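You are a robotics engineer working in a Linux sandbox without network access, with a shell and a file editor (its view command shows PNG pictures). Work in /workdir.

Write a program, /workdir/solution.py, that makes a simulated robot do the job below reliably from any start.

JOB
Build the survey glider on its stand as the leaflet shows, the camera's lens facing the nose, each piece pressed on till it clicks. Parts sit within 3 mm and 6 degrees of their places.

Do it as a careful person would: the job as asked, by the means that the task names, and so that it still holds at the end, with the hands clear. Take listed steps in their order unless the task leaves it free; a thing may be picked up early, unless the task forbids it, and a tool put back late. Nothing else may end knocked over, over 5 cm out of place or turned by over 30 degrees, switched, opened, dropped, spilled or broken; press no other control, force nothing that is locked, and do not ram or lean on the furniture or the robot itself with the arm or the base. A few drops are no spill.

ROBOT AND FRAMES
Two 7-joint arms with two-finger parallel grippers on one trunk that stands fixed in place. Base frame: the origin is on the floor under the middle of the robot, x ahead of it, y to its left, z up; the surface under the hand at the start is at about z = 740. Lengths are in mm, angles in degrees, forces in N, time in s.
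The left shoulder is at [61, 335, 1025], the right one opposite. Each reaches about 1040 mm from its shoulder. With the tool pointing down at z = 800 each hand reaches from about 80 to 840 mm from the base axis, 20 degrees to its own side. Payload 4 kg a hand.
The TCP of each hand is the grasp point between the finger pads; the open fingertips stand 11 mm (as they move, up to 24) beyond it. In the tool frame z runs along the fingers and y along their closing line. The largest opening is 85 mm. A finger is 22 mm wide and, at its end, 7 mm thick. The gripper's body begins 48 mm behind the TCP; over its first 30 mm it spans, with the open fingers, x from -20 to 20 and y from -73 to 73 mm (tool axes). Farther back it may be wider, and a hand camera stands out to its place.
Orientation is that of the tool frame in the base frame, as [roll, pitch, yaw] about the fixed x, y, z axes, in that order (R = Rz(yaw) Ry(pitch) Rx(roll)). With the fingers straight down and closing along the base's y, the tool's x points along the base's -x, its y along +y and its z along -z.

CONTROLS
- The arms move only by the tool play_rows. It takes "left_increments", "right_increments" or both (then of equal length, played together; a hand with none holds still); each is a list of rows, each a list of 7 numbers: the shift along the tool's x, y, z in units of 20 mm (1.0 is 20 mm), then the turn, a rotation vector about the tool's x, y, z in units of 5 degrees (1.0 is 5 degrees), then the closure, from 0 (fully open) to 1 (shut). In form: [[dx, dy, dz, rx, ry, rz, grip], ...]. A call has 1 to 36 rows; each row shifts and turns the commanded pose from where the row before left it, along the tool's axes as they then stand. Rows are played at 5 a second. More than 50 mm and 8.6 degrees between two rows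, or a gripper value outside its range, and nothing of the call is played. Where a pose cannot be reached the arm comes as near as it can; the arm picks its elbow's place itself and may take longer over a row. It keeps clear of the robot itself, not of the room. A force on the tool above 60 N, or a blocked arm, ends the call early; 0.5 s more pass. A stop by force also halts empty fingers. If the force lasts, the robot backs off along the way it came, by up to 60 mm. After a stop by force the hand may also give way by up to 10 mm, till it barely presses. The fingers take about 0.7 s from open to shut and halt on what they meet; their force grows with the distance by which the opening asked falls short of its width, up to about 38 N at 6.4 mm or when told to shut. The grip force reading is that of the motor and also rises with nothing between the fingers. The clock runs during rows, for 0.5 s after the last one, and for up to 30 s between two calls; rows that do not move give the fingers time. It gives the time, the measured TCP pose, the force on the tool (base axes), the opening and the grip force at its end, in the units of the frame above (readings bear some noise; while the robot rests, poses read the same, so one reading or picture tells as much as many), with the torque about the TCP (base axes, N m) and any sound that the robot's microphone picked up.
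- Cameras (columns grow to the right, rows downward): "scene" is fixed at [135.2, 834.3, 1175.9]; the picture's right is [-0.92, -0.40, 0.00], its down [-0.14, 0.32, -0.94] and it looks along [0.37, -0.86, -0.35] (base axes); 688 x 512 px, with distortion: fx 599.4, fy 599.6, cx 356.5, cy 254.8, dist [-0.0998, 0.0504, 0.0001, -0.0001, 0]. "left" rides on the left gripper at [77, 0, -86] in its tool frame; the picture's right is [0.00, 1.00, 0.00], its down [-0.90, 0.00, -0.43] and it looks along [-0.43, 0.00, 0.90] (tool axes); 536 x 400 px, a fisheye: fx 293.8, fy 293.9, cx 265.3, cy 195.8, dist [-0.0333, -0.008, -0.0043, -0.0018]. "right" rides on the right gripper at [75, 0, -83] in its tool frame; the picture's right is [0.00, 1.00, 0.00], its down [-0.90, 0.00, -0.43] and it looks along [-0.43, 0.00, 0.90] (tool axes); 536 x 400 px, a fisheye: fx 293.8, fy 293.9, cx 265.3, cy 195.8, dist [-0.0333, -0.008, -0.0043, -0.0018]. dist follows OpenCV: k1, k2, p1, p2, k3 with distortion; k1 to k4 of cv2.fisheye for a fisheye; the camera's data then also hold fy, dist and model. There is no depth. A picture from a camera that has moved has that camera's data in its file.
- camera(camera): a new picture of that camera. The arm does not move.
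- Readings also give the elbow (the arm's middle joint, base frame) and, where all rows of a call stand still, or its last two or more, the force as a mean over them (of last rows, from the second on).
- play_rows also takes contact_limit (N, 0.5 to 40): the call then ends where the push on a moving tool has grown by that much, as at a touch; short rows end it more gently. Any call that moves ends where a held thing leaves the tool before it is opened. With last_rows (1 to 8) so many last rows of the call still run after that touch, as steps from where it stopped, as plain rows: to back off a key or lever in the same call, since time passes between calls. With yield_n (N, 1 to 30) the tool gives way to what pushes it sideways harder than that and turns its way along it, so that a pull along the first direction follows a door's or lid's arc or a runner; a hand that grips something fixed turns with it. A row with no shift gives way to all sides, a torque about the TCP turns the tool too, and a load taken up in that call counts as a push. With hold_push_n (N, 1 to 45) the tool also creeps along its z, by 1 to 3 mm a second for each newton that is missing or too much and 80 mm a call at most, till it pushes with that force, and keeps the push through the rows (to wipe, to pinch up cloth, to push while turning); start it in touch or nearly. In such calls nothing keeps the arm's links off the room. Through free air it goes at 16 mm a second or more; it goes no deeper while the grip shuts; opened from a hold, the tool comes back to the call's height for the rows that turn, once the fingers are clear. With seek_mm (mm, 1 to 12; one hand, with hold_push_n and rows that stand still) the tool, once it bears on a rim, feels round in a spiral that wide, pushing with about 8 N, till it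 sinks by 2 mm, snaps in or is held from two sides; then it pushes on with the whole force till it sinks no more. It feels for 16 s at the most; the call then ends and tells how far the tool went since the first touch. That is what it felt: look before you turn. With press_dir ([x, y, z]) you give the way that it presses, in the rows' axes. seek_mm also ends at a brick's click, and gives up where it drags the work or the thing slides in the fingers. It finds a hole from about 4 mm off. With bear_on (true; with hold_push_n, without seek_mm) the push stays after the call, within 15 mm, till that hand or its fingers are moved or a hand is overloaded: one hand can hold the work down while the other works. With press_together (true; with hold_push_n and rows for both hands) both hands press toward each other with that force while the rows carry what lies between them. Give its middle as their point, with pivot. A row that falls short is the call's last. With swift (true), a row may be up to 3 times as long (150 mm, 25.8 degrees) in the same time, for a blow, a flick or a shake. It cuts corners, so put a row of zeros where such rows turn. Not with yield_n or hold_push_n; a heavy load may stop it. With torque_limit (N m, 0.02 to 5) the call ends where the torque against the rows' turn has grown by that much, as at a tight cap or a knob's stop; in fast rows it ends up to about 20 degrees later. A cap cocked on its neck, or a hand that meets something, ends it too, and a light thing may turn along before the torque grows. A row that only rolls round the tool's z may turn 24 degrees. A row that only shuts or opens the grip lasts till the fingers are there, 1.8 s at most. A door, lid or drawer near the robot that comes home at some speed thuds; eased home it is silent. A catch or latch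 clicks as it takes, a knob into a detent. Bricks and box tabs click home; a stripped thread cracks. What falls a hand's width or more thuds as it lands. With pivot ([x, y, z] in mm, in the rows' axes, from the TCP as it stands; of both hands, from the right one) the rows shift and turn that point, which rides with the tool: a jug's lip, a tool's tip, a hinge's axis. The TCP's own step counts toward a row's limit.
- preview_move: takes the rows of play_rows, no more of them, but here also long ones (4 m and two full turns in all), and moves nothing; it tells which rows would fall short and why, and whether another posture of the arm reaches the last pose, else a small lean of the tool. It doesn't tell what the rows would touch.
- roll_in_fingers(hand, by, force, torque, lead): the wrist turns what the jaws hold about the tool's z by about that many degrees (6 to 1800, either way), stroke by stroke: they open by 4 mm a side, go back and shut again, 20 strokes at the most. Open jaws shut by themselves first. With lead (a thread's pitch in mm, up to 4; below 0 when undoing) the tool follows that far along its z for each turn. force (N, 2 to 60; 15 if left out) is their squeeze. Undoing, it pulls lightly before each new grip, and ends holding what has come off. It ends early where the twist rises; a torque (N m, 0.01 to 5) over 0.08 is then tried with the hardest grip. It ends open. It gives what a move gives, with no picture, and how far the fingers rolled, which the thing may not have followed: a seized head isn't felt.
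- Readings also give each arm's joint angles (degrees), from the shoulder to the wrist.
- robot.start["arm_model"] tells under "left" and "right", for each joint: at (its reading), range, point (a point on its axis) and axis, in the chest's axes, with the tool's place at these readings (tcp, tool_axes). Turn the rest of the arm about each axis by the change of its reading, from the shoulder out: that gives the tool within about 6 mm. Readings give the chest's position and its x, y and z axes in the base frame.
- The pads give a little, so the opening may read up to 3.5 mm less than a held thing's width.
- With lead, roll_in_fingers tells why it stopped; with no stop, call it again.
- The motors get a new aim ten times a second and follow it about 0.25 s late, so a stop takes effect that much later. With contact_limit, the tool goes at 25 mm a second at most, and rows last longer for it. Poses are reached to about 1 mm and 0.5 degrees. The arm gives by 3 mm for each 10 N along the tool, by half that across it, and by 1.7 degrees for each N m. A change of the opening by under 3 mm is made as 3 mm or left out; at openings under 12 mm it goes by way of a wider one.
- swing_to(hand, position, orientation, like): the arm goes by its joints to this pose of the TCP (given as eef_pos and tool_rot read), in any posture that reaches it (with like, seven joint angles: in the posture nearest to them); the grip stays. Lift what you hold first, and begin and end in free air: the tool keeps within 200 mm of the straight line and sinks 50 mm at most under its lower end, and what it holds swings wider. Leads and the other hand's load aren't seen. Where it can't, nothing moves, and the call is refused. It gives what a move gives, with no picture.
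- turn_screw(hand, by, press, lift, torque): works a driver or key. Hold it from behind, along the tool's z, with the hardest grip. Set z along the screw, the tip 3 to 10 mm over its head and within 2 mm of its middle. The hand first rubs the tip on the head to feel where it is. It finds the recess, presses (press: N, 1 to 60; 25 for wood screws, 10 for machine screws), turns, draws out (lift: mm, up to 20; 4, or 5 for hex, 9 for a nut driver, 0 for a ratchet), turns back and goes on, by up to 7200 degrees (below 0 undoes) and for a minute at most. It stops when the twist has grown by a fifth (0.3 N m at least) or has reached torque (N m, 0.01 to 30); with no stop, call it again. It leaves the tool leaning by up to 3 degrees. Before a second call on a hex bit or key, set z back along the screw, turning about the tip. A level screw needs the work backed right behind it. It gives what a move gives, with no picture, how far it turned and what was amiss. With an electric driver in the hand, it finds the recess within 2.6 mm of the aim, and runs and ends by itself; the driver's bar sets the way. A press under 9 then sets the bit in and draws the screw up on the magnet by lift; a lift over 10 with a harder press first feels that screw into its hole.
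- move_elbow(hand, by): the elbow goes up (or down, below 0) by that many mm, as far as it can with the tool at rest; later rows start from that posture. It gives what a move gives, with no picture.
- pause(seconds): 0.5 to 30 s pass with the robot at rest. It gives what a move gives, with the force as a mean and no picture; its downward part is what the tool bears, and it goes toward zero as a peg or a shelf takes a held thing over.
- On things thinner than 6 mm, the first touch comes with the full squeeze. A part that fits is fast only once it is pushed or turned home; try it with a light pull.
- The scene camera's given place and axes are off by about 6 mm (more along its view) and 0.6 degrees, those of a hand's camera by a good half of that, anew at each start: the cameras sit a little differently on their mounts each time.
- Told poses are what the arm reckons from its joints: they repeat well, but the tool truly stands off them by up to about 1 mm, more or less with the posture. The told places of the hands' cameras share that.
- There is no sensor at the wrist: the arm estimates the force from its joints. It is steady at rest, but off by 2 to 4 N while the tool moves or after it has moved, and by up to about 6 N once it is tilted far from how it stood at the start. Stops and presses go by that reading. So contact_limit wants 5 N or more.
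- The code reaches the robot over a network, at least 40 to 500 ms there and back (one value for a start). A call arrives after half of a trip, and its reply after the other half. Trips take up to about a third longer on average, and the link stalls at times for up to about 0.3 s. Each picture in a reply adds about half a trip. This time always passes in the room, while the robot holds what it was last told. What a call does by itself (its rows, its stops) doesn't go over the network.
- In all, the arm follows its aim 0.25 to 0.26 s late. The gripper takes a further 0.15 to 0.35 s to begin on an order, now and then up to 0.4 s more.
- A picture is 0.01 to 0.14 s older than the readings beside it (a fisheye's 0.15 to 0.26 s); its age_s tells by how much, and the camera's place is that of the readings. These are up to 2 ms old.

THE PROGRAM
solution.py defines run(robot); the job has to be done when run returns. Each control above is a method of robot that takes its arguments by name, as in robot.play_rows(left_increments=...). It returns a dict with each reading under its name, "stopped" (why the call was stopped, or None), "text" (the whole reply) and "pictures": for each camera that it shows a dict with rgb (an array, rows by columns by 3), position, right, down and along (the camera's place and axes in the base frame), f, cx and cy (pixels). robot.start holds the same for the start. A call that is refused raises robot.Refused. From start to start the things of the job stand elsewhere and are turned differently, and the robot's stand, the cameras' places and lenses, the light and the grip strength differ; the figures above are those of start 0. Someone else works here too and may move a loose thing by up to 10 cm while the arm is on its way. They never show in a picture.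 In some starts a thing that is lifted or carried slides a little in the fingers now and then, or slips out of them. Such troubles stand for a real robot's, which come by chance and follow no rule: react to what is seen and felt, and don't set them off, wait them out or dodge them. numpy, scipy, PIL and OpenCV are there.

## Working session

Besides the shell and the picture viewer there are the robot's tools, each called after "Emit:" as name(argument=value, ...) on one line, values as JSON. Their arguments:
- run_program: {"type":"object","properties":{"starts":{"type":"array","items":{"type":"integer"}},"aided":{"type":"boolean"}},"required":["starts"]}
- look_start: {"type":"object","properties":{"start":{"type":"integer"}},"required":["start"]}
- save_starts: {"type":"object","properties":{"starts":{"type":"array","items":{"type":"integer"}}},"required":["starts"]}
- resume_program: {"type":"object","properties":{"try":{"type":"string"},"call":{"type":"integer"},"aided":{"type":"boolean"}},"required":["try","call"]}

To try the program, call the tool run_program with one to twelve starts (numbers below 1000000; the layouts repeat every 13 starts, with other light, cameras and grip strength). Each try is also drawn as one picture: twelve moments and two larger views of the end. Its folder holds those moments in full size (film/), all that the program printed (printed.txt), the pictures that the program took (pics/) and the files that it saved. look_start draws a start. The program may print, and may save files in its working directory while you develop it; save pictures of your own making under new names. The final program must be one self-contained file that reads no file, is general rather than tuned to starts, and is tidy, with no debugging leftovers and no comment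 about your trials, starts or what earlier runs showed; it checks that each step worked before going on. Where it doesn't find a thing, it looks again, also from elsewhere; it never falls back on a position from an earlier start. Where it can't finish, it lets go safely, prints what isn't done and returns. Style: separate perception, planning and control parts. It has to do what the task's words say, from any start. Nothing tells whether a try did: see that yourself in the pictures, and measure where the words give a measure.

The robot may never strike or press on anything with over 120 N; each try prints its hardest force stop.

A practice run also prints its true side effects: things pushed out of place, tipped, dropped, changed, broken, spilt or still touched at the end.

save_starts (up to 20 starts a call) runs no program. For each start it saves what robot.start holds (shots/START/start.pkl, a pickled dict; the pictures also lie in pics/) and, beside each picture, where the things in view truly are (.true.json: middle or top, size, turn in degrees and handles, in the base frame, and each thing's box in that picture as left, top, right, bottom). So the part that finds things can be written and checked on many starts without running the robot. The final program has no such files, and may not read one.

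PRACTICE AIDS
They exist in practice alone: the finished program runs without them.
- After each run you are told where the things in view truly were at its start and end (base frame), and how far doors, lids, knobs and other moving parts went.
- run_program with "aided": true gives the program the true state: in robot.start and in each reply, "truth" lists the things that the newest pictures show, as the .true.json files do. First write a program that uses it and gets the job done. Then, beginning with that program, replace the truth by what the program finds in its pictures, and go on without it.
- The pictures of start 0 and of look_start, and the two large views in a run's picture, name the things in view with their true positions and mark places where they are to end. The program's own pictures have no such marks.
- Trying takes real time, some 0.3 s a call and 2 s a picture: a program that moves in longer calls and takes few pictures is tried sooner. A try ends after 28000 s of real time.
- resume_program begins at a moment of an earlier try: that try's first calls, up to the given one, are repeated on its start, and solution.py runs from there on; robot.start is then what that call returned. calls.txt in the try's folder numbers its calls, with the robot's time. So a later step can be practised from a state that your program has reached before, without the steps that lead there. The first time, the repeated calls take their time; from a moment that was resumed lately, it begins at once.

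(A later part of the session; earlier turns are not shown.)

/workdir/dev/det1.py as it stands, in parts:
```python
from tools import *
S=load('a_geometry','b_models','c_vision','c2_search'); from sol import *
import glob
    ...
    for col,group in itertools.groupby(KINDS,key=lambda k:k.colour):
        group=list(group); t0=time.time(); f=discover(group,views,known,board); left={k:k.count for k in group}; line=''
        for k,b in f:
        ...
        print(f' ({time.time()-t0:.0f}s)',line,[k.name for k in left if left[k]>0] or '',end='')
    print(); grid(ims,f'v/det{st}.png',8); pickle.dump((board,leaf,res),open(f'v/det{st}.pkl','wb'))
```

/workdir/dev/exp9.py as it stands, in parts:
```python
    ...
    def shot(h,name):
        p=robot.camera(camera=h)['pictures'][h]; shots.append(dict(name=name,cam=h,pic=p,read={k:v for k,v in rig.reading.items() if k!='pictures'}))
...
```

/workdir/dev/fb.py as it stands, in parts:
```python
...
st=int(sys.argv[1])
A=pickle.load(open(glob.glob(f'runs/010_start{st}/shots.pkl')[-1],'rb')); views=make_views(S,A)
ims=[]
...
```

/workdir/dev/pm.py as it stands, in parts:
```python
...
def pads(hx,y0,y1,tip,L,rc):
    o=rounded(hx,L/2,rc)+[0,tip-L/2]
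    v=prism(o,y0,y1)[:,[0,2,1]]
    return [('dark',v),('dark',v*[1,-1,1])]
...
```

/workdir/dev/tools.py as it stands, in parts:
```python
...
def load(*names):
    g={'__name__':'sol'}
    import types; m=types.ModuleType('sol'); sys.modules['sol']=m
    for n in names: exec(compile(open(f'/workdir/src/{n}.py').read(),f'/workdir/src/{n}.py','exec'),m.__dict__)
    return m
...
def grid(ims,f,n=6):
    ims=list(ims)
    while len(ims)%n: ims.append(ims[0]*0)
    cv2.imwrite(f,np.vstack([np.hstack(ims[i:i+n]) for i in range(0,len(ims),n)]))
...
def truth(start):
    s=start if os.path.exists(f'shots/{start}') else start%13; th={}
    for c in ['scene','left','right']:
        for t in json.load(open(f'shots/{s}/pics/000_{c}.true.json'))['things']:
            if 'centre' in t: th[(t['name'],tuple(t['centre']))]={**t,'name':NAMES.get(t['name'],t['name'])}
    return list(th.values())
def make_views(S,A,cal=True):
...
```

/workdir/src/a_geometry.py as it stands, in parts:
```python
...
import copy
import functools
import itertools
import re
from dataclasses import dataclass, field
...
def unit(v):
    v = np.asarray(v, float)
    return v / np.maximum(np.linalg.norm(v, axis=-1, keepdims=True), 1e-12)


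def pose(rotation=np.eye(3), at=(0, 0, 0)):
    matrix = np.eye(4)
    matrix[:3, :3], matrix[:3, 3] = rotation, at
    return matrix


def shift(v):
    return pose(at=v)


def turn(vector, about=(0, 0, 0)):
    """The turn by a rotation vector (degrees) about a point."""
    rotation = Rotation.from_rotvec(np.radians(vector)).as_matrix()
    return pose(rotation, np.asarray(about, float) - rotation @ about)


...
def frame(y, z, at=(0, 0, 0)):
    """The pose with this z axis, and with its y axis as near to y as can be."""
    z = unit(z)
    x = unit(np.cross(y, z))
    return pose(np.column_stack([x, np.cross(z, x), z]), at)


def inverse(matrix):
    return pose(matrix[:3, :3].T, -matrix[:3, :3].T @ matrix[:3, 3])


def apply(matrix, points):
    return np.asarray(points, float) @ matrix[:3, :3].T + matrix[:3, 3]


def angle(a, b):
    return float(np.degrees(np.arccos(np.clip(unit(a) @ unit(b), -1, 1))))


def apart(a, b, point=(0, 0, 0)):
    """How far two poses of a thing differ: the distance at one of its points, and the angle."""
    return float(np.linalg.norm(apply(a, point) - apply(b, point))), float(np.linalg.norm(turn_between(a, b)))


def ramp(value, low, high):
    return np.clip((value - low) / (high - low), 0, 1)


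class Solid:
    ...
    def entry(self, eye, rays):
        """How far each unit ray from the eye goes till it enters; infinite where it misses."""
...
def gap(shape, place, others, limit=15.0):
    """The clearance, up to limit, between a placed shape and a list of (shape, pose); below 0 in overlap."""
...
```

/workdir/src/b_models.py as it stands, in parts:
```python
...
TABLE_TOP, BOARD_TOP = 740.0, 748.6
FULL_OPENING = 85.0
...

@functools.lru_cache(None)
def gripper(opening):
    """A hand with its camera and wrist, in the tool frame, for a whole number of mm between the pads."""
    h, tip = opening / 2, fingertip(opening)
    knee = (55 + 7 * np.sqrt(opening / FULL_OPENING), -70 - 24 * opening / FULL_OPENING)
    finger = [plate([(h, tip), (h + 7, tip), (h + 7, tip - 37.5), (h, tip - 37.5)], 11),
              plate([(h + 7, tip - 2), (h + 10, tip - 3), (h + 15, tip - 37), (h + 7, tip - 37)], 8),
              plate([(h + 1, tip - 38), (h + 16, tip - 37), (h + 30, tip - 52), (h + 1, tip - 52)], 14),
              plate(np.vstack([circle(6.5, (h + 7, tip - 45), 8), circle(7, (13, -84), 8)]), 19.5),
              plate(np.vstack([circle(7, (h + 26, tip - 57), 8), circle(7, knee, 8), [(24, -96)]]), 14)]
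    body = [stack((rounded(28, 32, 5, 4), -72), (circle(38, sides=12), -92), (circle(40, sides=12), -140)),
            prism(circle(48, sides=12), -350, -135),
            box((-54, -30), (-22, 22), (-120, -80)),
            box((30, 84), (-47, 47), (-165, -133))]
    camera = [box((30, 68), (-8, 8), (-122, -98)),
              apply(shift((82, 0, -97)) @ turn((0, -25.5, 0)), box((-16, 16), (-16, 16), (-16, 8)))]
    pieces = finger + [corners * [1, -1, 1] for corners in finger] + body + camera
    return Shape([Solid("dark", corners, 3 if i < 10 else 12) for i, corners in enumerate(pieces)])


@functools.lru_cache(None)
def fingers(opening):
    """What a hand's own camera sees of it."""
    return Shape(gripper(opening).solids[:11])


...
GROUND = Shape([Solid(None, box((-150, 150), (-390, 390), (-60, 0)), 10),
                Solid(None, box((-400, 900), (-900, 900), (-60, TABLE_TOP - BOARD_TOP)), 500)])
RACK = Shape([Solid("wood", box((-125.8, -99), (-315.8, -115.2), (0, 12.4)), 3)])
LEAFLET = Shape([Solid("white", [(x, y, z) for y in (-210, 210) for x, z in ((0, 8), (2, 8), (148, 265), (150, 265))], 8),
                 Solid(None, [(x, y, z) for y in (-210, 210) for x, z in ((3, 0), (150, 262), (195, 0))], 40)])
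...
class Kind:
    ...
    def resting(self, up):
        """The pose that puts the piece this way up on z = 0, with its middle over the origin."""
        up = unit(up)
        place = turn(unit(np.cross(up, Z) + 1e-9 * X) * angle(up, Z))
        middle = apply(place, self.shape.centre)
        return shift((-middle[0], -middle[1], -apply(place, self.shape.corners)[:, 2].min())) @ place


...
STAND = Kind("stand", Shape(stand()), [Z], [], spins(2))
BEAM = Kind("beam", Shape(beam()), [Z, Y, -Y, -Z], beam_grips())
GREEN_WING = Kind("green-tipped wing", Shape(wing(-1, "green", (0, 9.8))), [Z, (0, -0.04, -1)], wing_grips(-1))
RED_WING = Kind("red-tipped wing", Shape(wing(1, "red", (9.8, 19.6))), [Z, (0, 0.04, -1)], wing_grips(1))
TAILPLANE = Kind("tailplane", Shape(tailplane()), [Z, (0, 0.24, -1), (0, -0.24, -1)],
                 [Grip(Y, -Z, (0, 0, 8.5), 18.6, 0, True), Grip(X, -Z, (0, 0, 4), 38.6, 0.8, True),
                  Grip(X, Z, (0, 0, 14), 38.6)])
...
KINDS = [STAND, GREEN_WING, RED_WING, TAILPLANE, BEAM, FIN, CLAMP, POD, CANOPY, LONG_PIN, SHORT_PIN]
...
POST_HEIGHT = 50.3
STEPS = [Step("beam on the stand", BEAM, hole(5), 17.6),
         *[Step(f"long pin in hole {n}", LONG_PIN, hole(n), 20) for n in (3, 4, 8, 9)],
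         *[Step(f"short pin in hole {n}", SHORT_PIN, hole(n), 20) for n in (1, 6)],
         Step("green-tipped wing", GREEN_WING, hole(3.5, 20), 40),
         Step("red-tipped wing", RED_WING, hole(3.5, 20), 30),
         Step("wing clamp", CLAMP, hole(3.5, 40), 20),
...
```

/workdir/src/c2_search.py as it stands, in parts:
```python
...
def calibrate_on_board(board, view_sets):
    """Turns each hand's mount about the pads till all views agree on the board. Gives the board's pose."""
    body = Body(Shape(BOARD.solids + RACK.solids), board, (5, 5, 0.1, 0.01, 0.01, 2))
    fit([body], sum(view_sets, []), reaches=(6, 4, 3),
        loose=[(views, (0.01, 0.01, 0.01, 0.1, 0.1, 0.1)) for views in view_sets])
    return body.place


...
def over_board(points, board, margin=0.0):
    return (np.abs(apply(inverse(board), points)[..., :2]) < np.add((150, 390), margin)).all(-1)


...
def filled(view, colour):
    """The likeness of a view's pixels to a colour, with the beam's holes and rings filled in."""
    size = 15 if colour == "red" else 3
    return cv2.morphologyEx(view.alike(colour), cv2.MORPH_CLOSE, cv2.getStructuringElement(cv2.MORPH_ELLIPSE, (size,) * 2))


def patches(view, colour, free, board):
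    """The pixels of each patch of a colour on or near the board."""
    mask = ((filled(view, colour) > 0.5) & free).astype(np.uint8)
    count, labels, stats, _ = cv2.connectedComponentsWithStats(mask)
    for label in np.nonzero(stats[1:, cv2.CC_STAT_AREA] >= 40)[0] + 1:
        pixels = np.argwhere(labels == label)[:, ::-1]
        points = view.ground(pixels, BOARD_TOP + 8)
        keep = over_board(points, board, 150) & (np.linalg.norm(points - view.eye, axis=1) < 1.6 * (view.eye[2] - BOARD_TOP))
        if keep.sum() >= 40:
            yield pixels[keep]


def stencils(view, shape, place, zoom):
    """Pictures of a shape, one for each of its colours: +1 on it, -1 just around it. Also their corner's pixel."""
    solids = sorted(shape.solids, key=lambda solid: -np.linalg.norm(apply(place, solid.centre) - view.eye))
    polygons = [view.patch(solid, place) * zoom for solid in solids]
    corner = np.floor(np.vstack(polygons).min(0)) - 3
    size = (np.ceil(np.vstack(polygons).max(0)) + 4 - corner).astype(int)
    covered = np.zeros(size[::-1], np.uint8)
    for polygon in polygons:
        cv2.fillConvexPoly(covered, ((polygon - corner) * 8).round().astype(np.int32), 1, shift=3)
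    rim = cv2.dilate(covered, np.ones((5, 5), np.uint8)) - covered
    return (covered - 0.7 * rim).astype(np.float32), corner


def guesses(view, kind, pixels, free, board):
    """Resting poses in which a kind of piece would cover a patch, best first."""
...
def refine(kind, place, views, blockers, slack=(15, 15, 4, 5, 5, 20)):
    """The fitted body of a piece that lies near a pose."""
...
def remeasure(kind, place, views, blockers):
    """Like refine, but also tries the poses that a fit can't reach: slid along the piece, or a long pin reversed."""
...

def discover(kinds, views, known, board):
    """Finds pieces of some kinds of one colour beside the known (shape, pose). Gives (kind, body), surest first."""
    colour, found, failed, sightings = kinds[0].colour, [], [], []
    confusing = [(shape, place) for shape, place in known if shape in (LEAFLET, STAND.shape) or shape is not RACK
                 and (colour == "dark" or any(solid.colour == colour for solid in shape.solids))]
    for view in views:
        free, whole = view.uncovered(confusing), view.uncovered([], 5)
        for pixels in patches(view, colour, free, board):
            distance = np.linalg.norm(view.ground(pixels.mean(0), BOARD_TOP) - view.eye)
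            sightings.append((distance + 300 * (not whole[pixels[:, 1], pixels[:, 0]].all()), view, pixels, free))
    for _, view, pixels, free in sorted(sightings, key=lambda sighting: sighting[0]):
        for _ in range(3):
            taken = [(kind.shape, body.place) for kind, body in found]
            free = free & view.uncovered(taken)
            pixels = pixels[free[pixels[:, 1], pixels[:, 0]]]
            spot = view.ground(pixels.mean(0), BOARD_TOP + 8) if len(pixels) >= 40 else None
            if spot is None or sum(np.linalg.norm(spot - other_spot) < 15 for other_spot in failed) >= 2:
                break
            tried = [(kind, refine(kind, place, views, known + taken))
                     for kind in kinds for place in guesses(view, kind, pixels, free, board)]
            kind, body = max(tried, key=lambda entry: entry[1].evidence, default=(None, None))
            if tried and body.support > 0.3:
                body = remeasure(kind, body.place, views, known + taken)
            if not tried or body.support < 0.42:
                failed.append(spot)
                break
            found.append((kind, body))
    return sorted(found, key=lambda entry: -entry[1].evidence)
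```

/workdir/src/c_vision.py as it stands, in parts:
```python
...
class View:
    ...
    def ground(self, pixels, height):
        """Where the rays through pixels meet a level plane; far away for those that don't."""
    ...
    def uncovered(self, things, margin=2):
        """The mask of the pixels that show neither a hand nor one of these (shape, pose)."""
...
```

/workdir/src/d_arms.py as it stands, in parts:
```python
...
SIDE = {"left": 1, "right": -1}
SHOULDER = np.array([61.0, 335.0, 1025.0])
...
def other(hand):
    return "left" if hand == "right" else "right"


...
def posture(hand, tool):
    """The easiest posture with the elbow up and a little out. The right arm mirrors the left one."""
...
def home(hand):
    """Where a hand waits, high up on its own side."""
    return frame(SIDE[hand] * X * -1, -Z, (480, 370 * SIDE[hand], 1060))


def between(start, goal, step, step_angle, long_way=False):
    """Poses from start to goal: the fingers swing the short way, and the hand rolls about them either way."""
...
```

```bash
cd /workdir; export OMP_NUM_THREADS=1; cat > dev/dbg1.py <<'E'
from tools import *
S=load('a_geometry','b_models','c_vision','c2_search'); from sol import *
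import glob
st=2
A=pickle.load(open(glob.glob(f'runs/010_start{st}/shots.pkl')[-1],'rb')); views=make_views(S,A)
board,leaf,res=pickle.load(open(f'v/det{st}.pkl','rb'))
ims=[]
for v in views[:5]:
    free=v.uncovered([(LEAFLET,leaf),(STAND.shape,res[0][1])])
    im=v.shot['pic']['rgb'][:,:,::-1].copy(); m=np.dstack([(filled(v,'white')*255*free).astype(np.uint8)]*3)
    for p in patches(v,'white',free,board):
        m[p[:,1],p[:,0],0]=0
    ims+=[im,m]
grid([cv2.resize(i,None,fx=.7,fy=.7) for i in ims],'v/a.png',4)
E
python3 dev/dbg1.py
```

```text
(no output)
```

View /workdir/v/a.png

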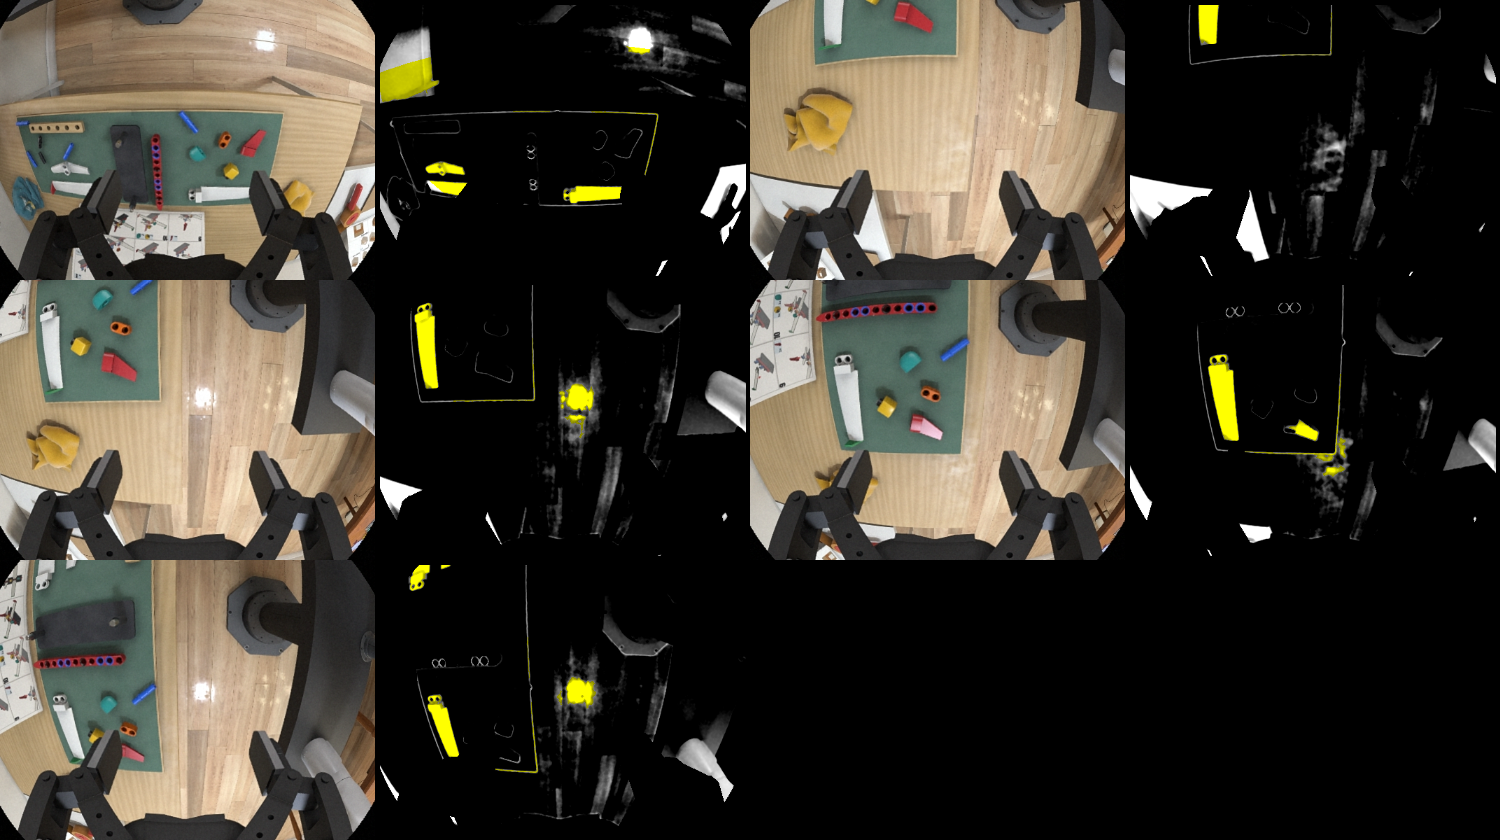

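```bash
cd /workdir; export OMP_NUM_THREADS=1; cat > dev/dbg1.py <<'E'
from tools import *
S=load('a_geometry','b_models','c_vision','c2_search'); from sol import *
import glob
st=2
A=pickle.load(open(glob.glob(f'runs/010_start{st}/shots.pkl')[-1],'rb')); views=make_views(S,A)
board,leaf,res=pickle.load(open(f'v/det{st}.pkl','rb')); calibrate_on_board(board,[views[:5],views[5:]])
t=[t for t in truth(st) if 'green' in t['name']][0]; print(t['centre'],t['yaw'])
for v in views[:5]:
    free=v.uncovered([(LEAFLET,leaf),(STAND.shape,res[0][1])])
    for p in patches(v,'white',free,board):
        if np.linalg.norm(v.ground(p.mean(0),756)-t['centre'])<100:
            print('patch',len(p),v.ground(p.mean(0),756).round())
            for k in (GREEN_WING,RED_WING,TAILPLANE):
                for g in guesses(v,k,p,free,board):
                    b=refine(k,g,views,[]); print('  ',k.name[:5],(apply(g,k.shape.centre)-t['centre']).round(),round(np.degrees(np.arctan2(g[1,0],g[0,0]))),round(g[2,2]),(apply(b.place,k.shape.centre)-t['centre']).round(),round(b.support,2),round(b.evidence))
E
python3 dev/dbg1.py | head -50
```

```text
[743.0, 246.0, 762.0] -88.0
patch 1481 [739. 227. 756.]
   green [-4.  0. -0.] -175 1 [-1. -0. -2.] 0.89 632
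   green [ 1.  1. -0.] 5 1 [ 5. -2. -1.] 0.42 23
   green [-13.  -1.  -4.] 0 -1 [  3.  -0. -20.] 0.72 396
   green [-18.  -1.  -4.] 180 -1 [ -7.  -4. -11.] 0.4 -1
   red-t [ 1.  1. -0.] -5 1 [ 4. -1. -3.] 0.81 461
   red-t [-18.  -5.  -3.] -175 -1 [ -1.  -1. -20.] 0.71 368
   red-t [ 1.  1. -0.] 180 1 [ 1. -6. -1.] 0.42 8
   red-t [-13.  -1.  -3.] 5 -1 [-6. -3. -9.] 0.34 -92
   red-t [11. 20. -0.] -15 1 [ 5. 18. -3.] 0.68 296
   tailp [ -2. -12.  -4.] -168 1 [ -2. -11.  -5.] 0.38 26
   tailp [ -9. -18.   1.] -162 -1 [-13. -15.   5.] 0.39 33
   tailp [ -9. -10.   1.] 168 -1 [ -1. -10.  -6.] 0.42 55
   tailp [-12.  -8.   1.] -24 -1 [-6. -3. -4.] 0.33 -15
   tailp [-5.  3. -4.] 0 1 [-4.  5. -6.] 0.41 43
   tailp [ -9. -13.   1.] 24 -1 [-9. -9.  2.] 0.24 -88
   tailp [-6. -7. -4.] -6 1 [-4.  5. -6.] 0.41 43
   tailp [-5.  3. -4.] 162 1 [-1.  5. -6.] 0.36 5
patch 1432 [740. 296. 756.]
   green [  7. -12.  -0.] -175 1 [-1. -0. -2.] 0.89 631
   green [ -5. -13.  -4.] -5 -1 [  3.  -0. -20.] 0.72 396
   red-t [  3. -15.  -0.] -5 1 [ 4. -1. -3.] 0.81 461
   red-t [ -5. -13.  -3.] -175 -1 [ -1.  -1. -20.] 0.72 369
   tailp [ 1. 26. -4.] -168 1 [ 1. 23. -6.] 0.41 47
   tailp [-5. 27.  1.] -156 -1 [-10.  29.  -0.] 0.28 -47
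   tailp [-7. 25.  1.] 6 -1 [-8. 27. -3.] 0.34 -4
   tailp [-2. 24. -4.] -6 1 [-3. 22. -5.] 0.41 47
   tailp [-5. 27.  1.] -174 -1 [-6. 23. -2.] 0.34 -10
   tailp [-10.  28.   1.] -12 -1 [-9. 22. -2.] 0.42 45
   tailp [10. 21. -4.] -156 1 [ 1. 23. -6.] 0.42 48
   tailp [ 4. 41. -4.] 12 1 [ 1. 57. -4.] 0.29 -43
patch 2624 [738. 242. 756.]
   green [ 0. -3. -0.] -175 1 [-1. -0. -2.] 0.89 632
   green [ 4. -7. -0.] 5 1 [ 5. -3. -1.] 0.42 22
   green [-10.  -8.  -4.] 0 -1 [  3.  -0. -20.] 0.72 396
   green [-14.  -7.  -4.] 175 -1 [-10.  -4.  -9.] 0.39 -24
   red-t [ 0.  1. -0.] -5 1 [ 4. -1. -3.] 0.81 461
   red-t [-14. -10.  -3.] -175 -1 [ -1.  -1. -20.] 0.72 369
   red-t [-1. -9. -0.] 180 1 [-1. -6. -2.] 0.4 -13
   red-t [-9. -4. -3.] 0 -1 [-6. -5. -7.] 0.31 -127
   tailp [-1. 19. -4.] -168 1 [ 0. 22. -6.] 0.41 46
   tailp [-1. 19. -4.] 0 1 [-3. 22. -6.] 0.41 47
   tailp [-15.  18.   1.] -12 -1 [-9. 21. -3.] 0.39 29
   tailp [-15.  18.   1.] 6 -1 [-10.  20.  -2.] 0.39 29
   tailp [ -5. -11.  -4.] 174 1 [-4. -7. -4.] 0.25 -80
   tailp [-11.  20.   1.] 174 -1 [-10.  23.   0.] 0.34 -9
   tailp [ -9. -15.   1.] -168 -1 [-13. -14.   5.] 0.39 34
   tailp [ 3.  1. -4.] -12 1 [-4.  5. -5.] 0.4 40
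patch 3283 [741. 235. 756.]
```

```bash
cd /workdir; export OMP_NUM_THREADS=1; python3 - <<'E'
s=open('src/c2_search.py').read()
a=s.index('def patches('); b=s.index('def stencils(')
s=s[:a]+'''def patches(view, colour, free, board):
    """The pixels of each patch of a colour on or near the board."""
    mask = cv2.morphologyEx(((filled(view, colour) > 0.5) & free).astype(np.uint8), cv2.MORPH_OPEN, np.ones((3, 3), np.uint8))
    count, labels, stats, _ = cv2.connectedComponentsWithStats(mask)
    for label in np.nonzero(stats[1:, cv2.CC_STAT_AREA] >= 40)[0] + 1:
        pixels = np.argwhere(labels == label)[:, ::-1]
        points = view.ground(pixels, BOARD_TOP + 8)
        keep = over_board(points, board @ shift(X * 60), 160) & (unit(view.eye - points)[:, 2] > 0.6)
        if keep.sum() >= 40:
            yield pixels[keep]


'''+s[b:]
a=s.index('def discover(')
s=s[:a]+'''def sightings(colour, views, known, board):
    """The patches of a colour that no known (shape, pose) explains, as (view, pixels, free mask), clearest first."""
    confusing = [(shape, place) for shape, place in known if shape in (LEAFLET, STAND.shape) or shape is not RACK
                 and (colour == "dark" or any(solid.colour == colour for solid in shape.solids))]
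    found = []
    for view in views:
        free, whole = view.uncovered(confusing), view.uncovered([], 5)
        for pixels in patches(view, colour, free, board):
            spot = view.ground(pixels.mean(0), BOARD_TOP)
            cut, outside = not whole[pixels[:, 1], pixels[:, 0]].all(), not over_board(spot, board)
            found.append((np.linalg.norm(spot - view.eye) + 200 * cut + 200 * outside, view, pixels, free))
    return [sighting[1:] for sighting in sorted(found, key=lambda sighting: sighting[0])]


def discover(wanted, views, known, board):
    """Finds pieces of one colour beside the known (shape, pose); wanted lists a kind for each piece.

    Gives (kind, body): first the sure finds, then doubtful ones that don't overlap these.
    """
    wanted, sure, doubtful, tried_spots = list(wanted), [], [], []
    for view, pixels, free in sightings(wanted[0].colour, views, known, board):
        while wanted:
            taken = [(kind.shape, body.place) for kind, body in sure]
            free = free & view.uncovered(taken)
            pixels = pixels[free[pixels[:, 1], pixels[:, 0]]]
            spot = view.ground(pixels.mean(0), BOARD_TOP + 8) if len(pixels) >= 40 else None
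            if spot is None or sum(np.linalg.norm(spot - tried_spot) < 15 for tried_spot in tried_spots) >= 2:
                break
            tried_spots.append(spot)
            tried = [(kind, refine(kind, place, views, known + taken)) for kind in KINDS if kind.colour == wanted[0].colour
                     for place in guesses(view, kind, pixels, free, board)]
            kind, body = max(tried, key=lambda entry: entry[1].evidence, default=(None, None))
            if kind not in wanted or body.support < 0.3:
                break
            body = remeasure(kind, body.place, views, known + taken)
            if body.support < 0.62 or not over_board(body.place[:3, 3], board, 20) and body.support < 0.7:
                doubtful += [(kind, body)] * (body.support > 0.42)
                break
            sure.append((kind, body))
            wanted.remove(kind)
    for kind, body in sorted(doubtful, key=lambda entry: -entry[1].evidence):
        if kind in wanted and gap(kind.shape, body.place, [(k.shape, b.place) for k, b in sure]) > -3:
            sure.append((kind, body))
            wanted.remove(kind)
    return sure
'''
open('src/c2_search.py','w').write(s)
s=open('dev/det1.py').read()
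s=s.replace("f=discover(group,","f=discover([k for k in group for _ in range(k.count)],")
open('dev/det1.py','w').write(s)
E
(python3 dev/det1.py 1 3 4 > /tmp/d1.txt &  python3 dev/det1.py 6 5 2 > /tmp/d2.txt; wait); cat /tmp/d1.txt /tmp/d2.txt | grep -v board
```

```text
 (1s)  | stand 2 0.72  (5s)  | red-ti 1 0.93 | tailpl 1 0.93 | green- 2 0.88  (2s)  | beam 1 0.81 | fin 1 0.93  (1s)  | wing c 1 0.87  (1s)  | camera 1 0.82  (1s)  | canopy 1 0.90  (2s)  | long p 1 0.82 | long p 2 0.74 | long p 0 0.91 | long p 2 0.87  (1s)  | short  1 0.87 | short  1 0.84 
 (1s)  | stand 2 0.75  (5s)  | red-ti 2 0.90 | tailpl 1 0.83 | green- 2 0.86  (3s)  | beam 1 0.68 | fin 1 0.92  (1s)  | wing c 2 0.78  (1s)  | camera 2 0.81  (1s)  | canopy 3 0.69  (2s)  | long p 0 0.77 | long p 1 0.79 | long p 2 0.71 | long p 2 0.71  (1s)  | short  2 0.94 | short  1 0.82 
 (1s)  | stand 3 0.73  (5s)  | red-ti 2 0.89 | tailpl 2 0.84 | green- 3 0.84  (2s)  | beam 3 0.77 | fin 2 0.87  (1s)  | wing c 1 0.78  (1s)  | camera 2 0.80  (1s)  | canopy 5 0.79  (2s)  | long p 2 0.85 | long p 3 0.82 | long p 1 0.77 | long p 4 0.85  (1s)  | short  2 0.81 | short  3 0.89 
 (1s)  | stand 1 0.77  (5s)  | green- 1 0.88 | red-ti 2 0.91 | tailpl 1 0.92  (2s)  | beam 1 0.76 | fin 1 0.85  (1s)  | wing c 1 0.85  (1s)  | camera 0 0.83  (1s)  | canopy 2 0.83  (2s)  | long p 2 0.82 | long p 2 0.73 | long p 1 0.73 | long p 2 0.81  (1s)  | short  1 0.69 | short  3 0.91 
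 (1s)  | stand 2 0.68  (5s)  | red-ti 2 0.89 | tailpl 2 0.81 | green- 1 0.88  (2s)  | beam 1 0.73 | fin 2 0.92  (1s)  | wing c 2 0.83  (1s)  | camera 1 0.85  (1s)  | canopy 2 0.77  (2s)  | long p 1 0.84 | long p 6 0.74 | long p 6 0.80 up1 | long p 3 0.92  (5s)  | short  2 0.93 | short  3 0.61 
 (1s)  | stand 1 0.71  (6s)  | red-ti 2 0.94 | tailpl 1 0.94 | green- 2 0.89  (2s)  | beam 1 0.79 | fin 1 0.85  (1s)  | wing c 2 0.94  (1s)  | camera 1 0.88  (1s)  | canopy 2 0.94  (2s)  | long p 3 0.88 | long p 1 0.91 | long p 1 0.83 | long p 1 0.89  (1s)  | short  2 0.82 | short  1 0.93 
```

```bash
cd /workdir; grep -rh -i -E "snap|left the tool" runs/*/printed.txt runs/*/log.txt 2>/dev/null | cut -c1-420 | sort | uniq | head -12; head -5 runs/010_start1/calls.txt | cut -c1-200; grep -n -B2 -A6 "seek_mm" runs/008_start20/solution.py | head -50
```

```text
STOP stopped in row 1 (left hand): the held thing left the tool; the commanded pose is now the measured one
hold p [457.3, -60.5, 824.9] r [-179.9, 0.2, 180.0] F [-7.7, 8.8, 30.7] M [0.07, 0.44, 0.26] w 18.4 34.2 t 17.7 ['heard: snap'] 
hold p [507.9, 40.1, 825.4] r [179.9, 0.1, 179.9] F [-7.1, 8.3, 30.8] M [-0.04, 0.43, 0.15] w 18.3 38.8 t 12.4 ['heard: snap'] 
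hold p [508.2, 39.1, 842.3] r [-179.9, 0.2, 180.0] F [-3.2, 4.1, 24.5] M [0.1, 0.43, 0.01] w 0.0 27.9 t 48.9 None ['heard: snap']
hold30 p [419.3, -60.3, 858.4] r [-179.9, 0.2, -179.6] F [-4.6, -3.2, 28.3] M [0.13, -0.08, 0.14] w 12.0 33.9 t 125.2 ['heard: snap'] 
seek p [469.1, 39.9, 852.7] r [179.4, -0.1, -180.0] F [0.5, -0.1, -0.2] M [-0.12, -0.21, 0.0] w 11.7 38.6 t 53.3 ['the left tool went since the first touch: [0.1, -0.5, -12.6]', 'heard: snap'] stopped in row 5 (left hand): it sank and bears again, or is
1 1.5 s play_rows
2 3.2 s play_rows
3 7.6 s swing_to
4 12.1 s swing_to
5 13.9 s play_rows
```

```bash
cd /workdir; export OMP_NUM_THREADS=1; cat > src/e_plan.py <<'E'

# ======================================================================================================
# Planning: the scene, and ways through it
# ======================================================================================================

@dataclass(eq=False)
class Piece:
    """A loose piece. It has no place while it is missing or in a hand."""
    kind: Kind
    place: np.ndarray = None


@dataclass
class Hold:
    """A piece in a hand; inside is its pose in the tool frame."""
    hand: str
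    piece: Piece
    inside: np.ndarray
    grip: Grip


class Scene:
    """What is known of the workplace. base is the frame of the beam's seat on the stand; built is in that frame."""

    def __init__(self, arms):
        self.arms = arms
        self.board = self.leaflet = self.base = self.hold = None
        self.built = [(STAND, shift(-Z * POST_HEIGHT))]
        self.loose = [Piece(kind) for kind in KINDS if kind is not STAND for _ in range(kind.count)]

    def missing(self):
        return [piece for piece in self.loose if piece.place is None and not (self.hold and self.hold.piece is piece)]

    def surroundings(self, but=()):
        """The (shape, pose) of all that stands on the table, apart from the glider."""
        return [(RACK, self.board), (LEAFLET, self.leaflet),
                *[(piece.kind.shape, piece.place) for piece in self.loose if piece.place is not None and piece not in but]]

    def glider(self):
        return [] if self.base is None else [(kind.shape, self.base @ place) for kind, place in self.built]

    def things(self, but=()):
        return self.surroundings(but) + self.glider()

    def obstacles(self, but=()):
        return [(GROUND, self.board), *self.things(but)]

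    def hand(self, hand, tool=None, opening=None):
        """The (shape, pose) of a hand and of what it holds; as it stands now, unless told otherwise."""
        tool = self.arms.tool(hand) if tool is None else tool
        parts = [(gripper(self.arms.opening(hand) if opening is None else opening), tool)]
        if self.hold and self.hold.hand == hand:
            parts.append((self.hold.piece.kind.shape, tool @ self.hold.inside))
        return parts


def arms_touch(tools):
    """Whether the forearms and wrists come too near each other with the hands at these poses."""
    lines = []
    for hand, tool in tools.items():
        arm = posture(hand, tool)
        lines.append(np.vstack([np.linspace(arm.elbow, arm.wrist, 7), np.linspace(arm.wrist, apply(tool, -190 * Z), 3)]))
    return np.linalg.norm(lines[0][:, None] - lines[1], axis=2).min() < 140


def plan_route(scene, hand, goal, opening):
    """The legs (pose, long way round) of a short and clear way to a pose, or None. A held piece is carried low."""
    start, idle = scene.arms.tool(hand), scene.arms.tool(other(hand))
    obstacles = scene.obstacles() + scene.hand(other(hand))
    carrying = bool(scene.hold) and scene.hold.hand == hand

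    def room(tool):
        return min(gap(shape, place, obstacles) for shape, place in scene.hand(hand, tool, opening))

    ends = [(tool, min(room(tool), 12) - 1) for tool in (start, goal)]
    strain_limit = max(0.9, posture(hand, start).strain, posture(hand, goal).strain) + 0.05
    crowded = arms_touch({hand: start, other(hand): idle})

    def passable(tool):
        margin = min(12, *[least + 0.12 * np.linalg.norm(tool[:3, 3] - end[:3, 3]) for end, least in ends])
        near_start = np.linalg.norm(tool[:3, 3] - start[:3, 3]) < 120
        return (posture(hand, tool).strain < strain_limit and room(tool) > margin
                and (crowded and near_start or not arms_touch({hand: tool, other(hand): idle})))

    def length(a, b, long_way=False):
        distance, twist = apart(a, b)
        height = max(0, (a[2, 3] + b[2, 3]) / 2 - 880) * carrying
        return max(distance, 3 * (360 - twist if long_way else twist)) + 2 * height + 80

    stops = [goal, start, home(hand)]
    for end in (start, goal):
        inward = unit((SHOULDER * [1, SIDE[hand], 0] - end[:3, 3]) * [1, 1, 0])
        stops += [shift(Z * 45) @ end, shift(Z * 100) @ end, end @ shift(-Z * 80), shift(170 * Z + 110 * inward) @ end]
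    queue, reached, order = [(0.0, 0, 0.0, 1, 1, [])], set(), itertools.count(1)
    while queue:
        _, _, cost, last, here, legs = heapq.heappop(queue)
        if here in reached or legs and not all(map(passable, between(stops[last], stops[here], 20, 7, legs[-1][1])[:0:-1])):
            continue
        if here == 0:
            return legs
        reached.add(here)
        for there, long_way in itertools.product(set(range(len(stops))) - reached, (False, True)):
            if not long_way or apart(stops[here], stops[there])[1] > 50:
                total = cost + length(stops[here], stops[there], long_way)
                ahead = length(stops[there], goal) if there else 0
                heapq.heappush(queue, (total + ahead, next(order), total, here, there, legs + [(stops[there], long_way)]))
    return None


def viewpoints(scene, hand, mount, target, other_eye):
    """Poses from which a hand's camera sees a point from the side, across the other camera's sight; best first."""
    obstacles, busy = scene.obstacles() + scene.hand(other(hand)), scene.arms.tool(other(hand))
    level, queue = np.array([1.0, 1, 0]), []
    for bearing, slope, distance in itertools.product(range(0, 360, 30), (22, 38), (180, 250)):
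        sight = turn(Z * bearing) @ turn(Y * (90 + slope))
        eye = target - distance * sight[:3, 2]
        cost = 0.8 * abs(unit(sight[:3, 2] * level) @ unit((target - other_eye) * level)) + distance / 250 + slope / 80
        for roll, nod in itertools.product((0, 180, 70, -70, 125, -125), (8, 22, 36)):
            rotation = (sight @ turn(Z * roll) @ turn(Y * nod))[:3, :3]
            tool = pose(rotation, eye - rotation @ mount[:3, 3])
            arm = posture(hand, tool)
            if arm.strain < 0.8 and abs(arm.wrist[1]) < 560 and arm.wrist[2] > 960:
                queue.append((cost + 1.5 * arm.strain + abs(nod - 15) / 100 + apart(tool, scene.arms.tool(hand))[1] / 400, tool))
    marks = target + np.array(list(itertools.product((-8, 8), (-8, 8), (-12, 10))))
    for _, tool in sorted(queue, key=lambda entry: entry[0]):
        shape = gripper(FULL_OPENING)
        if (apply(tool, shape.corners)[:, 2].min() > BOARD_TOP + 70 and gap(shape, tool, obstacles, 25) > 20
                and not arms_touch({hand: tool, other(hand): busy})
                and hidden(apply(tool, mount[:3, 3]), marks, [(fingers(FULL_OPENING), tool), *obstacles]).mean() < 0.3):
            yield tool


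def hidden(eye, points, things):
    """Which points something hides from the eye, not counting what lies just around them."""
    rays, depth = unit(points - eye), np.linalg.norm(points - eye, axis=1)
    entries = [solid.entry(apply(inverse(place), eye), rays @ place[:3, :3]) for shape, place in things for solid in shape.solids]
    return np.min(entries, 0) < depth - 28


# ======================================================================================================
# Planning: picking, passing, seating and putting down
# ======================================================================================================

PASSING_COST, PUTTING_DOWN_COST = 2.0, 8.0


@dataclass
class Seating:
    """seat is the piece's pose in the beam's frame."""
    cost: float
    seat: np.ndarray


@dataclass
class Meeting:
    """place is where the piece is held out; grasp is how the other hand takes it."""
    cost: float
    place: np.ndarray
    grasp: Grasp


@dataclass
class Pick:
    """The hand stops standoff short of its tool pose, with its fingers at this opening, and then goes straight in."""
    cost: float
    hand: str
    piece: Piece
    grasp: Grasp
    tool: np.ndarray
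    opening: float
    standoff: float


def cheapest(options):
    return min((option for option in options if option), key=lambda option: option.cost, default=None)


class StepPlanner:
    """Plans for one line of the leaflet, in the scene as it is known now."""

    def __init__(self, scene, step):
        self.scene, self.step, self.kind = scene, step, step.kind
        self.seatings, self.sequels = {}, {}

    def seating(self, hand, inside, width):
        """How a hand that holds the piece like this can press it on, or None."""
        obstacles, found = self.scene.obstacles(), []
        for twin in STAND.twins if self.kind is BEAM else self.kind.twins:
            seat = shift(self.step.seat) @ twin
            tool = self.scene.base @ seat @ inverse(inside)
            lean = angle(tool[:3, 2], -Z)
            strain = max(posture(hand, shift(Z * height) @ tool).strain for height in (0, self.step.stroke + 25))
            if lean < 35 and strain < 0.92:
                rooms = [min(gap(gripper(opening), shift(Z * height) @ tool, obstacles, 4) for opening in (width, width + 10))
                         for height in (0, 7)]
                if rooms[1] > 0.5:
                    found.append(Seating(2 * strain ** 2 + lean / 60 + 1.5 * ramp(-rooms[0], -2, 1), seat))
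        return cheapest(found)

    def seating_with(self, hand, grasp):
        if (hand, grasp.family) not in self.seatings:
            self.seatings[hand, grasp.family] = self.seating(hand, inverse(grasp.tool), grasp.grip.width)
        return self.seatings[hand, grasp.family]

    def meeting(self, giver, inside, width, near):
        """How a hand that holds the piece like this can pass it to the other one for seating, or None."""
        giving, best = inverse(inside), None
        grips = [(gripper(width), giving), (gripper(width + 12), giving)]
        options = [(grasp.cost + seating.cost, grasp) for grasp in self.kind.grasps
                   if grasp.grip.firm and angle(grasp.tool[:3, 2], giving[:3, 2]) > 65
                   and (seating := self.seating_with(other(giver), grasp))]
        for cost, grasp in sorted(options, key=lambda option: option[0]):
            if best and cost > best.cost - 0.8:
                break
            room = gap(gripper(grasp.grip.width + 14), grasp.tool, grips, 6)
            if room > 2:
                spot = self.meeting_place({giver: giving, other(giver): grasp.tool}, near)
                best = cheapest([best, spot and Meeting(cost + (6 - room) / 4 + spot[0], spot[1], grasp)])
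        return best

    def meeting_place(self, tools, near):
        """The (cost, pose) of the piece, low over the board, at which both hands can hold it like this, or None."""
        left, right = tools["left"][:3, 2], tools["right"][:3, 2]
        vee = inverse(frame(right - left, 0.01 * tools["left"][:3, 0] - left - right, self.kind.shape.centre))
        points = [apply(self.scene.board, (x, y, z)) for x in (-50, 20) for y in (-240, -170, 170, 240) for z in (100, 150, 210)]
        options = [(np.linalg.norm((point - near)[:2]) / 600 + (point[2] - BOARD_TOP - 100) / 100
                    + (abs(swing) + abs(pitch) + abs(roll)) / 200, point, swing, pitch, roll)
                   for point in points for swing in (0, 25, -25, 50, -50) for pitch in (0, 20, 45) for roll in (0, 15, -15)]
        obstacles, best = self.scene.obstacles(), None
        for cost, point, swing, pitch, roll in sorted(options, key=lambda option: option[0]):
            if best and cost > best[0] - 0.15:
                break
            place = shift(point) @ turn(Z * swing) @ turn(-Y * pitch) @ turn(X * roll) @ vee
            held, strain = {hand: place @ tool for hand, tool in tools.items()}, 0.0
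            for hand, back in itertools.product(SIDE, (0, 70)):
                strain = strain if strain > 0.8 else max(strain, posture(hand, held[hand] @ shift(-Z * back)).strain)
            if strain > 0.8 or best and cost + 2 * strain ** 2 > best[0] or arms_touch(held):
                continue
            shapes = [(self.kind.shape, place), *[(gripper(50), tool) for tool in held.values()]]
            if all(gap(shape, at, obstacles, 25) > 20 and apply(at, shape.corners)[:, 2].min() > BOARD_TOP + 45
                   for shape, at in shapes):
                best = cost + 2 * strain ** 2, place
        return best

    def sequel(self, hand, grasp, near):
        """What it costs to get the piece seated once this hand holds it like this."""
        if (hand, grasp.family) not in self.sequels:
            seating = grasp.grip.firm and self.seating_with(hand, grasp)
            meeting = not seating and self.meeting(hand, inverse(grasp.tool), grasp.grip.width, near)
            self.sequels[hand, grasp.family] = (seating.cost if seating else PASSING_COST + meeting.cost if meeting
                                                else PUTTING_DOWN_COST)
        return self.sequels[hand, grasp.family]

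    def approach(self, hand, piece, grasp):
        """How a hand can take a lying piece with this grasp, or None. At a cost, it may nudge other loose pieces."""
        scene, width = self.scene, grasp.grip.width
        tool = piece.place @ grasp.tool
        rise = max(0.0, 1.2 - gap(gripper(width), tool, [(GROUND, scene.board)]))
        tool = shift(Z * rise) @ tool
        strain = max(posture(hand, tool @ shift(-Z * back)).strain for back in (0, 60))
        if rise > 4 or strain > 0.92:
            return None
        itself, fixed = [(piece.kind.shape, piece.place)], scene.things(but=scene.loose)
        neighbours, found = scene.surroundings(but=[piece]), []
        for spare in (16, 9):
            opening = min(width + spare, FULL_OPENING)
            way = [(gripper(opening), tool @ shift(-Z * back)) for back in (0, 20, 45)] + [(gripper(width), tool)]
            if min(gap(shape, at, fixed, 2) for shape, at in way) > 1 and gap(*way[0], itself, 2) > 1:
                room = min(gap(shape, at, neighbours + fixed, 7) for shape, at in way)
                standoff = next((back for back in (30, 45, 60, 80)
                                 if gap(gripper(opening), tool @ shift(-Z * back), scene.things()) > 10), 100)
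                cost = grasp.cost + 2 * strain ** 2 + rise / 4 + (spare < 16) / 2 + (7 - room) / 4 + 10 * (room < 1.5)
                found += [Pick(cost, hand, piece, grasp, tool, opening, standoff)] * (room > -5)
        return cheapest(found)

    def pick(self, pieces, hands=tuple(SIDE), limit=np.inf):
        """The best way to take one of these pieces, with regard to what has to follow, or None."""
        options, best = [], None
        for piece, grasp in itertools.product(pieces, self.kind.grasps):
            tool = piece.place @ grasp.tool
            lean = angle(tool[:3, 2], -Z)
            for hand in hands if lean < 36 else ():
                effort = lean / 40 + max(0, -SIDE[hand] * tool[1, 3]) / 300 + apart(tool, self.scene.arms.tool(hand))[1] / 400
                least = effort + grasp.cost + 2 * posture(hand, tool).strain ** 2 + PASSING_COST * (not grasp.grip.firm)
                options.append((least, effort, hand, piece, grasp))
        for least, effort, hand, piece, grasp in sorted(options, key=lambda option: option[0]):
            if least > (best.cost - 0.3 if best else limit):
                break
            if (pick := self.approach(hand, piece, grasp)) and not (best and pick.cost + effort > best.cost):
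                pick.cost += effort + self.sequel(hand, grasp, piece.place[:3, 3])
                best = cheapest([best, pick])
        return best if best and best.cost < limit else None

    def resting_place(self, avoid=()):
        """A free place on the board where the held piece can be put down, best so that it can be used, or None."""
        scene, hold = self.scene, self.scene.hold
        kind, here = hold.piece.kind, scene.arms.tool(hold.hand)
        ups = [twin[:3, :3] @ unit(up) for up in kind.ups for twin in kind.twins]
        rest = kind.resting(min(ups, key=lambda up: angle(up, -inverse(hold.inside)[:3, 2])))
        places = [scene.board @ shift((x, y, 0)) @ turn(Z * yaw) @ rest
                  for x in range(-105, 106, 30) for y in range(-345, 346, 30) for yaw in range(0, 360, 45)]
        things, fallback, tries = [*scene.things(), *avoid], None, 0
        for place in sorted(places, key=lambda place: np.dot(apart(place @ inverse(hold.inside), here), (1, 0.5))):
            tool = place @ inverse(hold.inside)
            if (over_board(apply(place, kind.shape.corners), scene.board, -12).all()
                    and gap(kind.shape, place, things, 30) > 26 and posture(hold.hand, tool).strain < 0.7
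                    and gap(gripper(hold.grip.width + 16), tool, things) > 8):
                fallback, tries = place if fallback is None else fallback, tries + 1
                if kind is not self.kind or self.pick([Piece(kind, place)], limit=PUTTING_DOWN_COST - 1):
                    return place
                if tries >= 16:
                    break
        return fallback
E
python3 - <<'E'
s=open('/workdir/src/a_geometry.py').read()
s=s.replace("import functools\n","import functools\nimport heapq\n")
open('/workdir/src/a_geometry.py','w').write(s)
s=open('/workdir/src/b_models.py').read()
s=s.replace('''@functools.lru_cache(None)
def gripper(opening):
    """A hand with its camera and wrist, in the tool frame, for a whole number of mm between the pads."""
''','''def gripper(opening):
    """A hand with its camera and wrist, in the tool frame."""
    return gripper_at(round(min(max(opening, 0), FULL_OPENING)))


@functools.lru_cache(None)
def gripper_at(opening):
''').replace('''@functools.lru_cache(None)
def fingers(''','''def fingers(''')
open('/workdir/src/b_models.py','w').write(s)
E
cat > dev/plan1.py <<'E'
from tools import *
S=load('a_geometry','b_models','c_vision','c2_search','d_arms','e_plan'); from sol import *
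class Arms:
    def __init__(s): s.t={h:home(h) for h in SIDE}; s.o={h:85 for h in SIDE}
    def tool(s,h): return s.t[h]
    def opening(s,h): return s.o[h]
mount=pose(frame(np.array([-.9,0,-.43]),np.array([-.43,0,.9]))[:3,:3],(77,0,-86))
def g2s(g): return f"g{g.family[0].tips if 1 else ''}{'XYZ'[np.abs(g.grip.closing).argmax()]} l{g.family[1]}"
for st in map(int,sys.argv[1:]):
    board,leaf,res=pickle.load(open(f'v/det{st}.pkl','rb')); arms=Arms(); sc=Scene(arms); sc.board,sc.leaflet=board,leaf
    for n,p in res:
        if n=='stand': sc.base=p@shift(Z*POST_HEIGHT)
        else: [q for q in sc.loose if q.kind.name==n and q.place is None][0].place=p
    print('== start',st)
    def go(h,goal,op=None):
        global line
        t=time.time(); r=plan_route(sc,h,goal,max(arms.o[h],op or 0)); line+=f" [{'NONE' if r is None else len(r)}{'L' if r and any(l for _,l in r) else ''}{' %.0fs'%(time.time()-t) if time.time()-t>2 else ''}]"; arms.t[h]=goal; arms.o[h]=op or arms.o[h]
    for step in STEPS:
        t0=time.time(); line=f'{step.name[:18]:18}'
        for it in range(8):
            pl=StepPlanner(sc,step)
            if not sc.hold:
                p=pl.pick([q for q in sc.loose if q.kind is step.kind])
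                if not p: line+=' NO PICK'; break
                line+=f" pick {p.hand[0]} {g2s(p.grasp)} c{p.cost:.1f}"; go(other(p.hand),home(other(p.hand)),85); go(p.hand,p.tool@shift(-Z*p.standoff),p.opening)
                sc.hold=Hold(p.hand,p.piece,inverse(p.tool)@p.piece.place,p.grasp.grip); p.piece.place=None; arms.t[p.hand]=shift(Z*35)@p.tool; arms.o[p.hand]=p.grasp.grip.width; continue
            H=sc.hold; h=H.hand
            if H.grip.firm and (s:=pl.seating(h,H.inside,H.grip.width)):
                tool=sc.base@s.seat@inverse(H.inside); line+=f" seat {h[0]} c{s.cost:.1f}"; go(h,shift(Z*(step.stroke+15))@tool)
                v=next(viewpoints(sc,other(h),mount,apply(sc.base@s.seat,Z*(step.stroke+8)),apply(arms.t[h],mount[:3,3])),None)
                if v is None: line+=' NO VIEW'
                else: line+=f" v{posture(other(h),v).strain:.1f}"; go(other(h),v,85)
                if step.kind is BEAM: sc.base=sc.base@s.seat
                sc.built.append((step.kind,shift(step.seat))); sc.loose.remove(H.piece); sc.hold=None; arms.t[h]=shift(Z*70)@tool; arms.o[h]=H.grip.width+10; go(other(h),home(other(h))); break
            if m:=pl.meeting(h,H.inside,H.grip.width,arms.t[h][:3,3]):
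                line+=f" meet {g2s(m.grasp)} c{m.cost:.1f} z{m.place[2,3]:.0f}"; go(h,m.place@inverse(H.inside)); go(other(h),m.place@m.grasp.tool@shift(-Z*65),m.grasp.grip.width+14)
                arms.t[other(h)]=m.place@m.grasp.tool; arms.o[other(h)]=m.grasp.grip.width; arms.t[h]=arms.t[h]@shift(-Z*60); arms.o[h]=H.grip.width+12; sc.hold=Hold(other(h),H.piece,inverse(m.grasp.tool),m.grasp.grip); continue
            r=pl.resting_place(); line+=' PUTDOWN' 
            if r is None: line+=' NONE'; break
            go(h,shift(Z*25)@r@inverse(H.inside)); H.piece.place=r; sc.hold=None
        print(line,f'({time.time()-t0:.0f}s)',flush=True)
E
timeout 560 python3 dev/plan1.py 1 2>&1 | tail -20
```

```text
== start 1
beam on the stand  pick l g(5, 0, 4)Y l0 c0.2 [1] [1] seat l c0.0 [2] v0.0 [1] [1] (1s)
long pin in hole 3 pick r g(0, -4.5, 5)X l0 c2.3 [1] [1] meet g(0, 0, 23)Y l0 c0.2 z827 [1] [1] seat l c0.0 [1] v0.0 [1] [1] (2s)
long pin in hole 4 pick l g(0, -4.5, 5)X l0 c2.7 [1] [2] meet g(0, 0, 23)Y l0 c0.5 z823 [2] [1] seat r c0.0 [2] v0.0 [1] [1] (2s)
long pin in hole 8 pick r g(0, -4.5, 34)X l0 c8.2 [1] [1] PUTDOWN [1] pick r g(0, -4.5, 5)X l0 c2.3 [1] [1] meet g(0, 0, 23)Y l0 c0.2 z827 [1] [1] seat l c0.0 [1] v0.0 [1] [1] (6s)
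long pin in hole 9 pick r g(0, -4.5, 5)X l0 c15.8 [1] [1] meet g(0, 0, 23)Y l0 c0.2 z827 [1] [1] seat l c0.0 [2] v0.0 [1] [1] (3s)
short pin in hole  pick r g(0, -4.5, 5)X l0 c2.3 [1] [1] meet g(0, 0, 23)Y l0 c0.2 z835 [1] [1] seat l c0.0 [1] v0.0 [1] [1] (2s)
short pin in hole  pick r g(0, -4.5, 5)X l0 c2.5 [1] [1] meet g(0, 0, 23)Y l0 c0.3 z863 [1] [1] seat l c0.0 [1] v0.0 [1] [1] (2s)
green-tipped wing  pick l g(0, -6, 4)X l0 c0.3 [1] [1] seat l c0.0 [2] v0.1 [2] [2] (1s)
red-tipped wing    pick r g(0, 6, 4)X l0 c0.9 [1] [1] seat r c0.9 [2] v0.1 [2] [2] (1s)
wing clamp         pick l g(0, 0, 4)Y l0 c0.1 [1] [1] seat l c0.0 [2] v0.0 [1] [1] (1s)
tailplane          pick r g(0, 0, 4)X l0 c0.9 [1] [1] seat r c0.0 [NONE] v0.0 [1] [1] (1s)
fin                pick l g(0, -6.5, 7)X l0 c3.3 [1] [1] meet g(0, 0, 5)Y l0 c0.8 z868 [1] [1] seat r c0.0 [1L] v0.0 [1] [1] (3s)
canopy             pick l g(0, -7, 7)X l10 c3.2 [1] [1] meet g(0, 0, 3)Y l0 c0.3 z836 [2] [1] seat r c0.0 [2] v0.0 [1] [1] (2s)
camera pod         pick l g(0, 0, 5)Y l0 c0.1 [1] [1] seat l c0.0 [2] v0.0 [1] [1] (1s)
```

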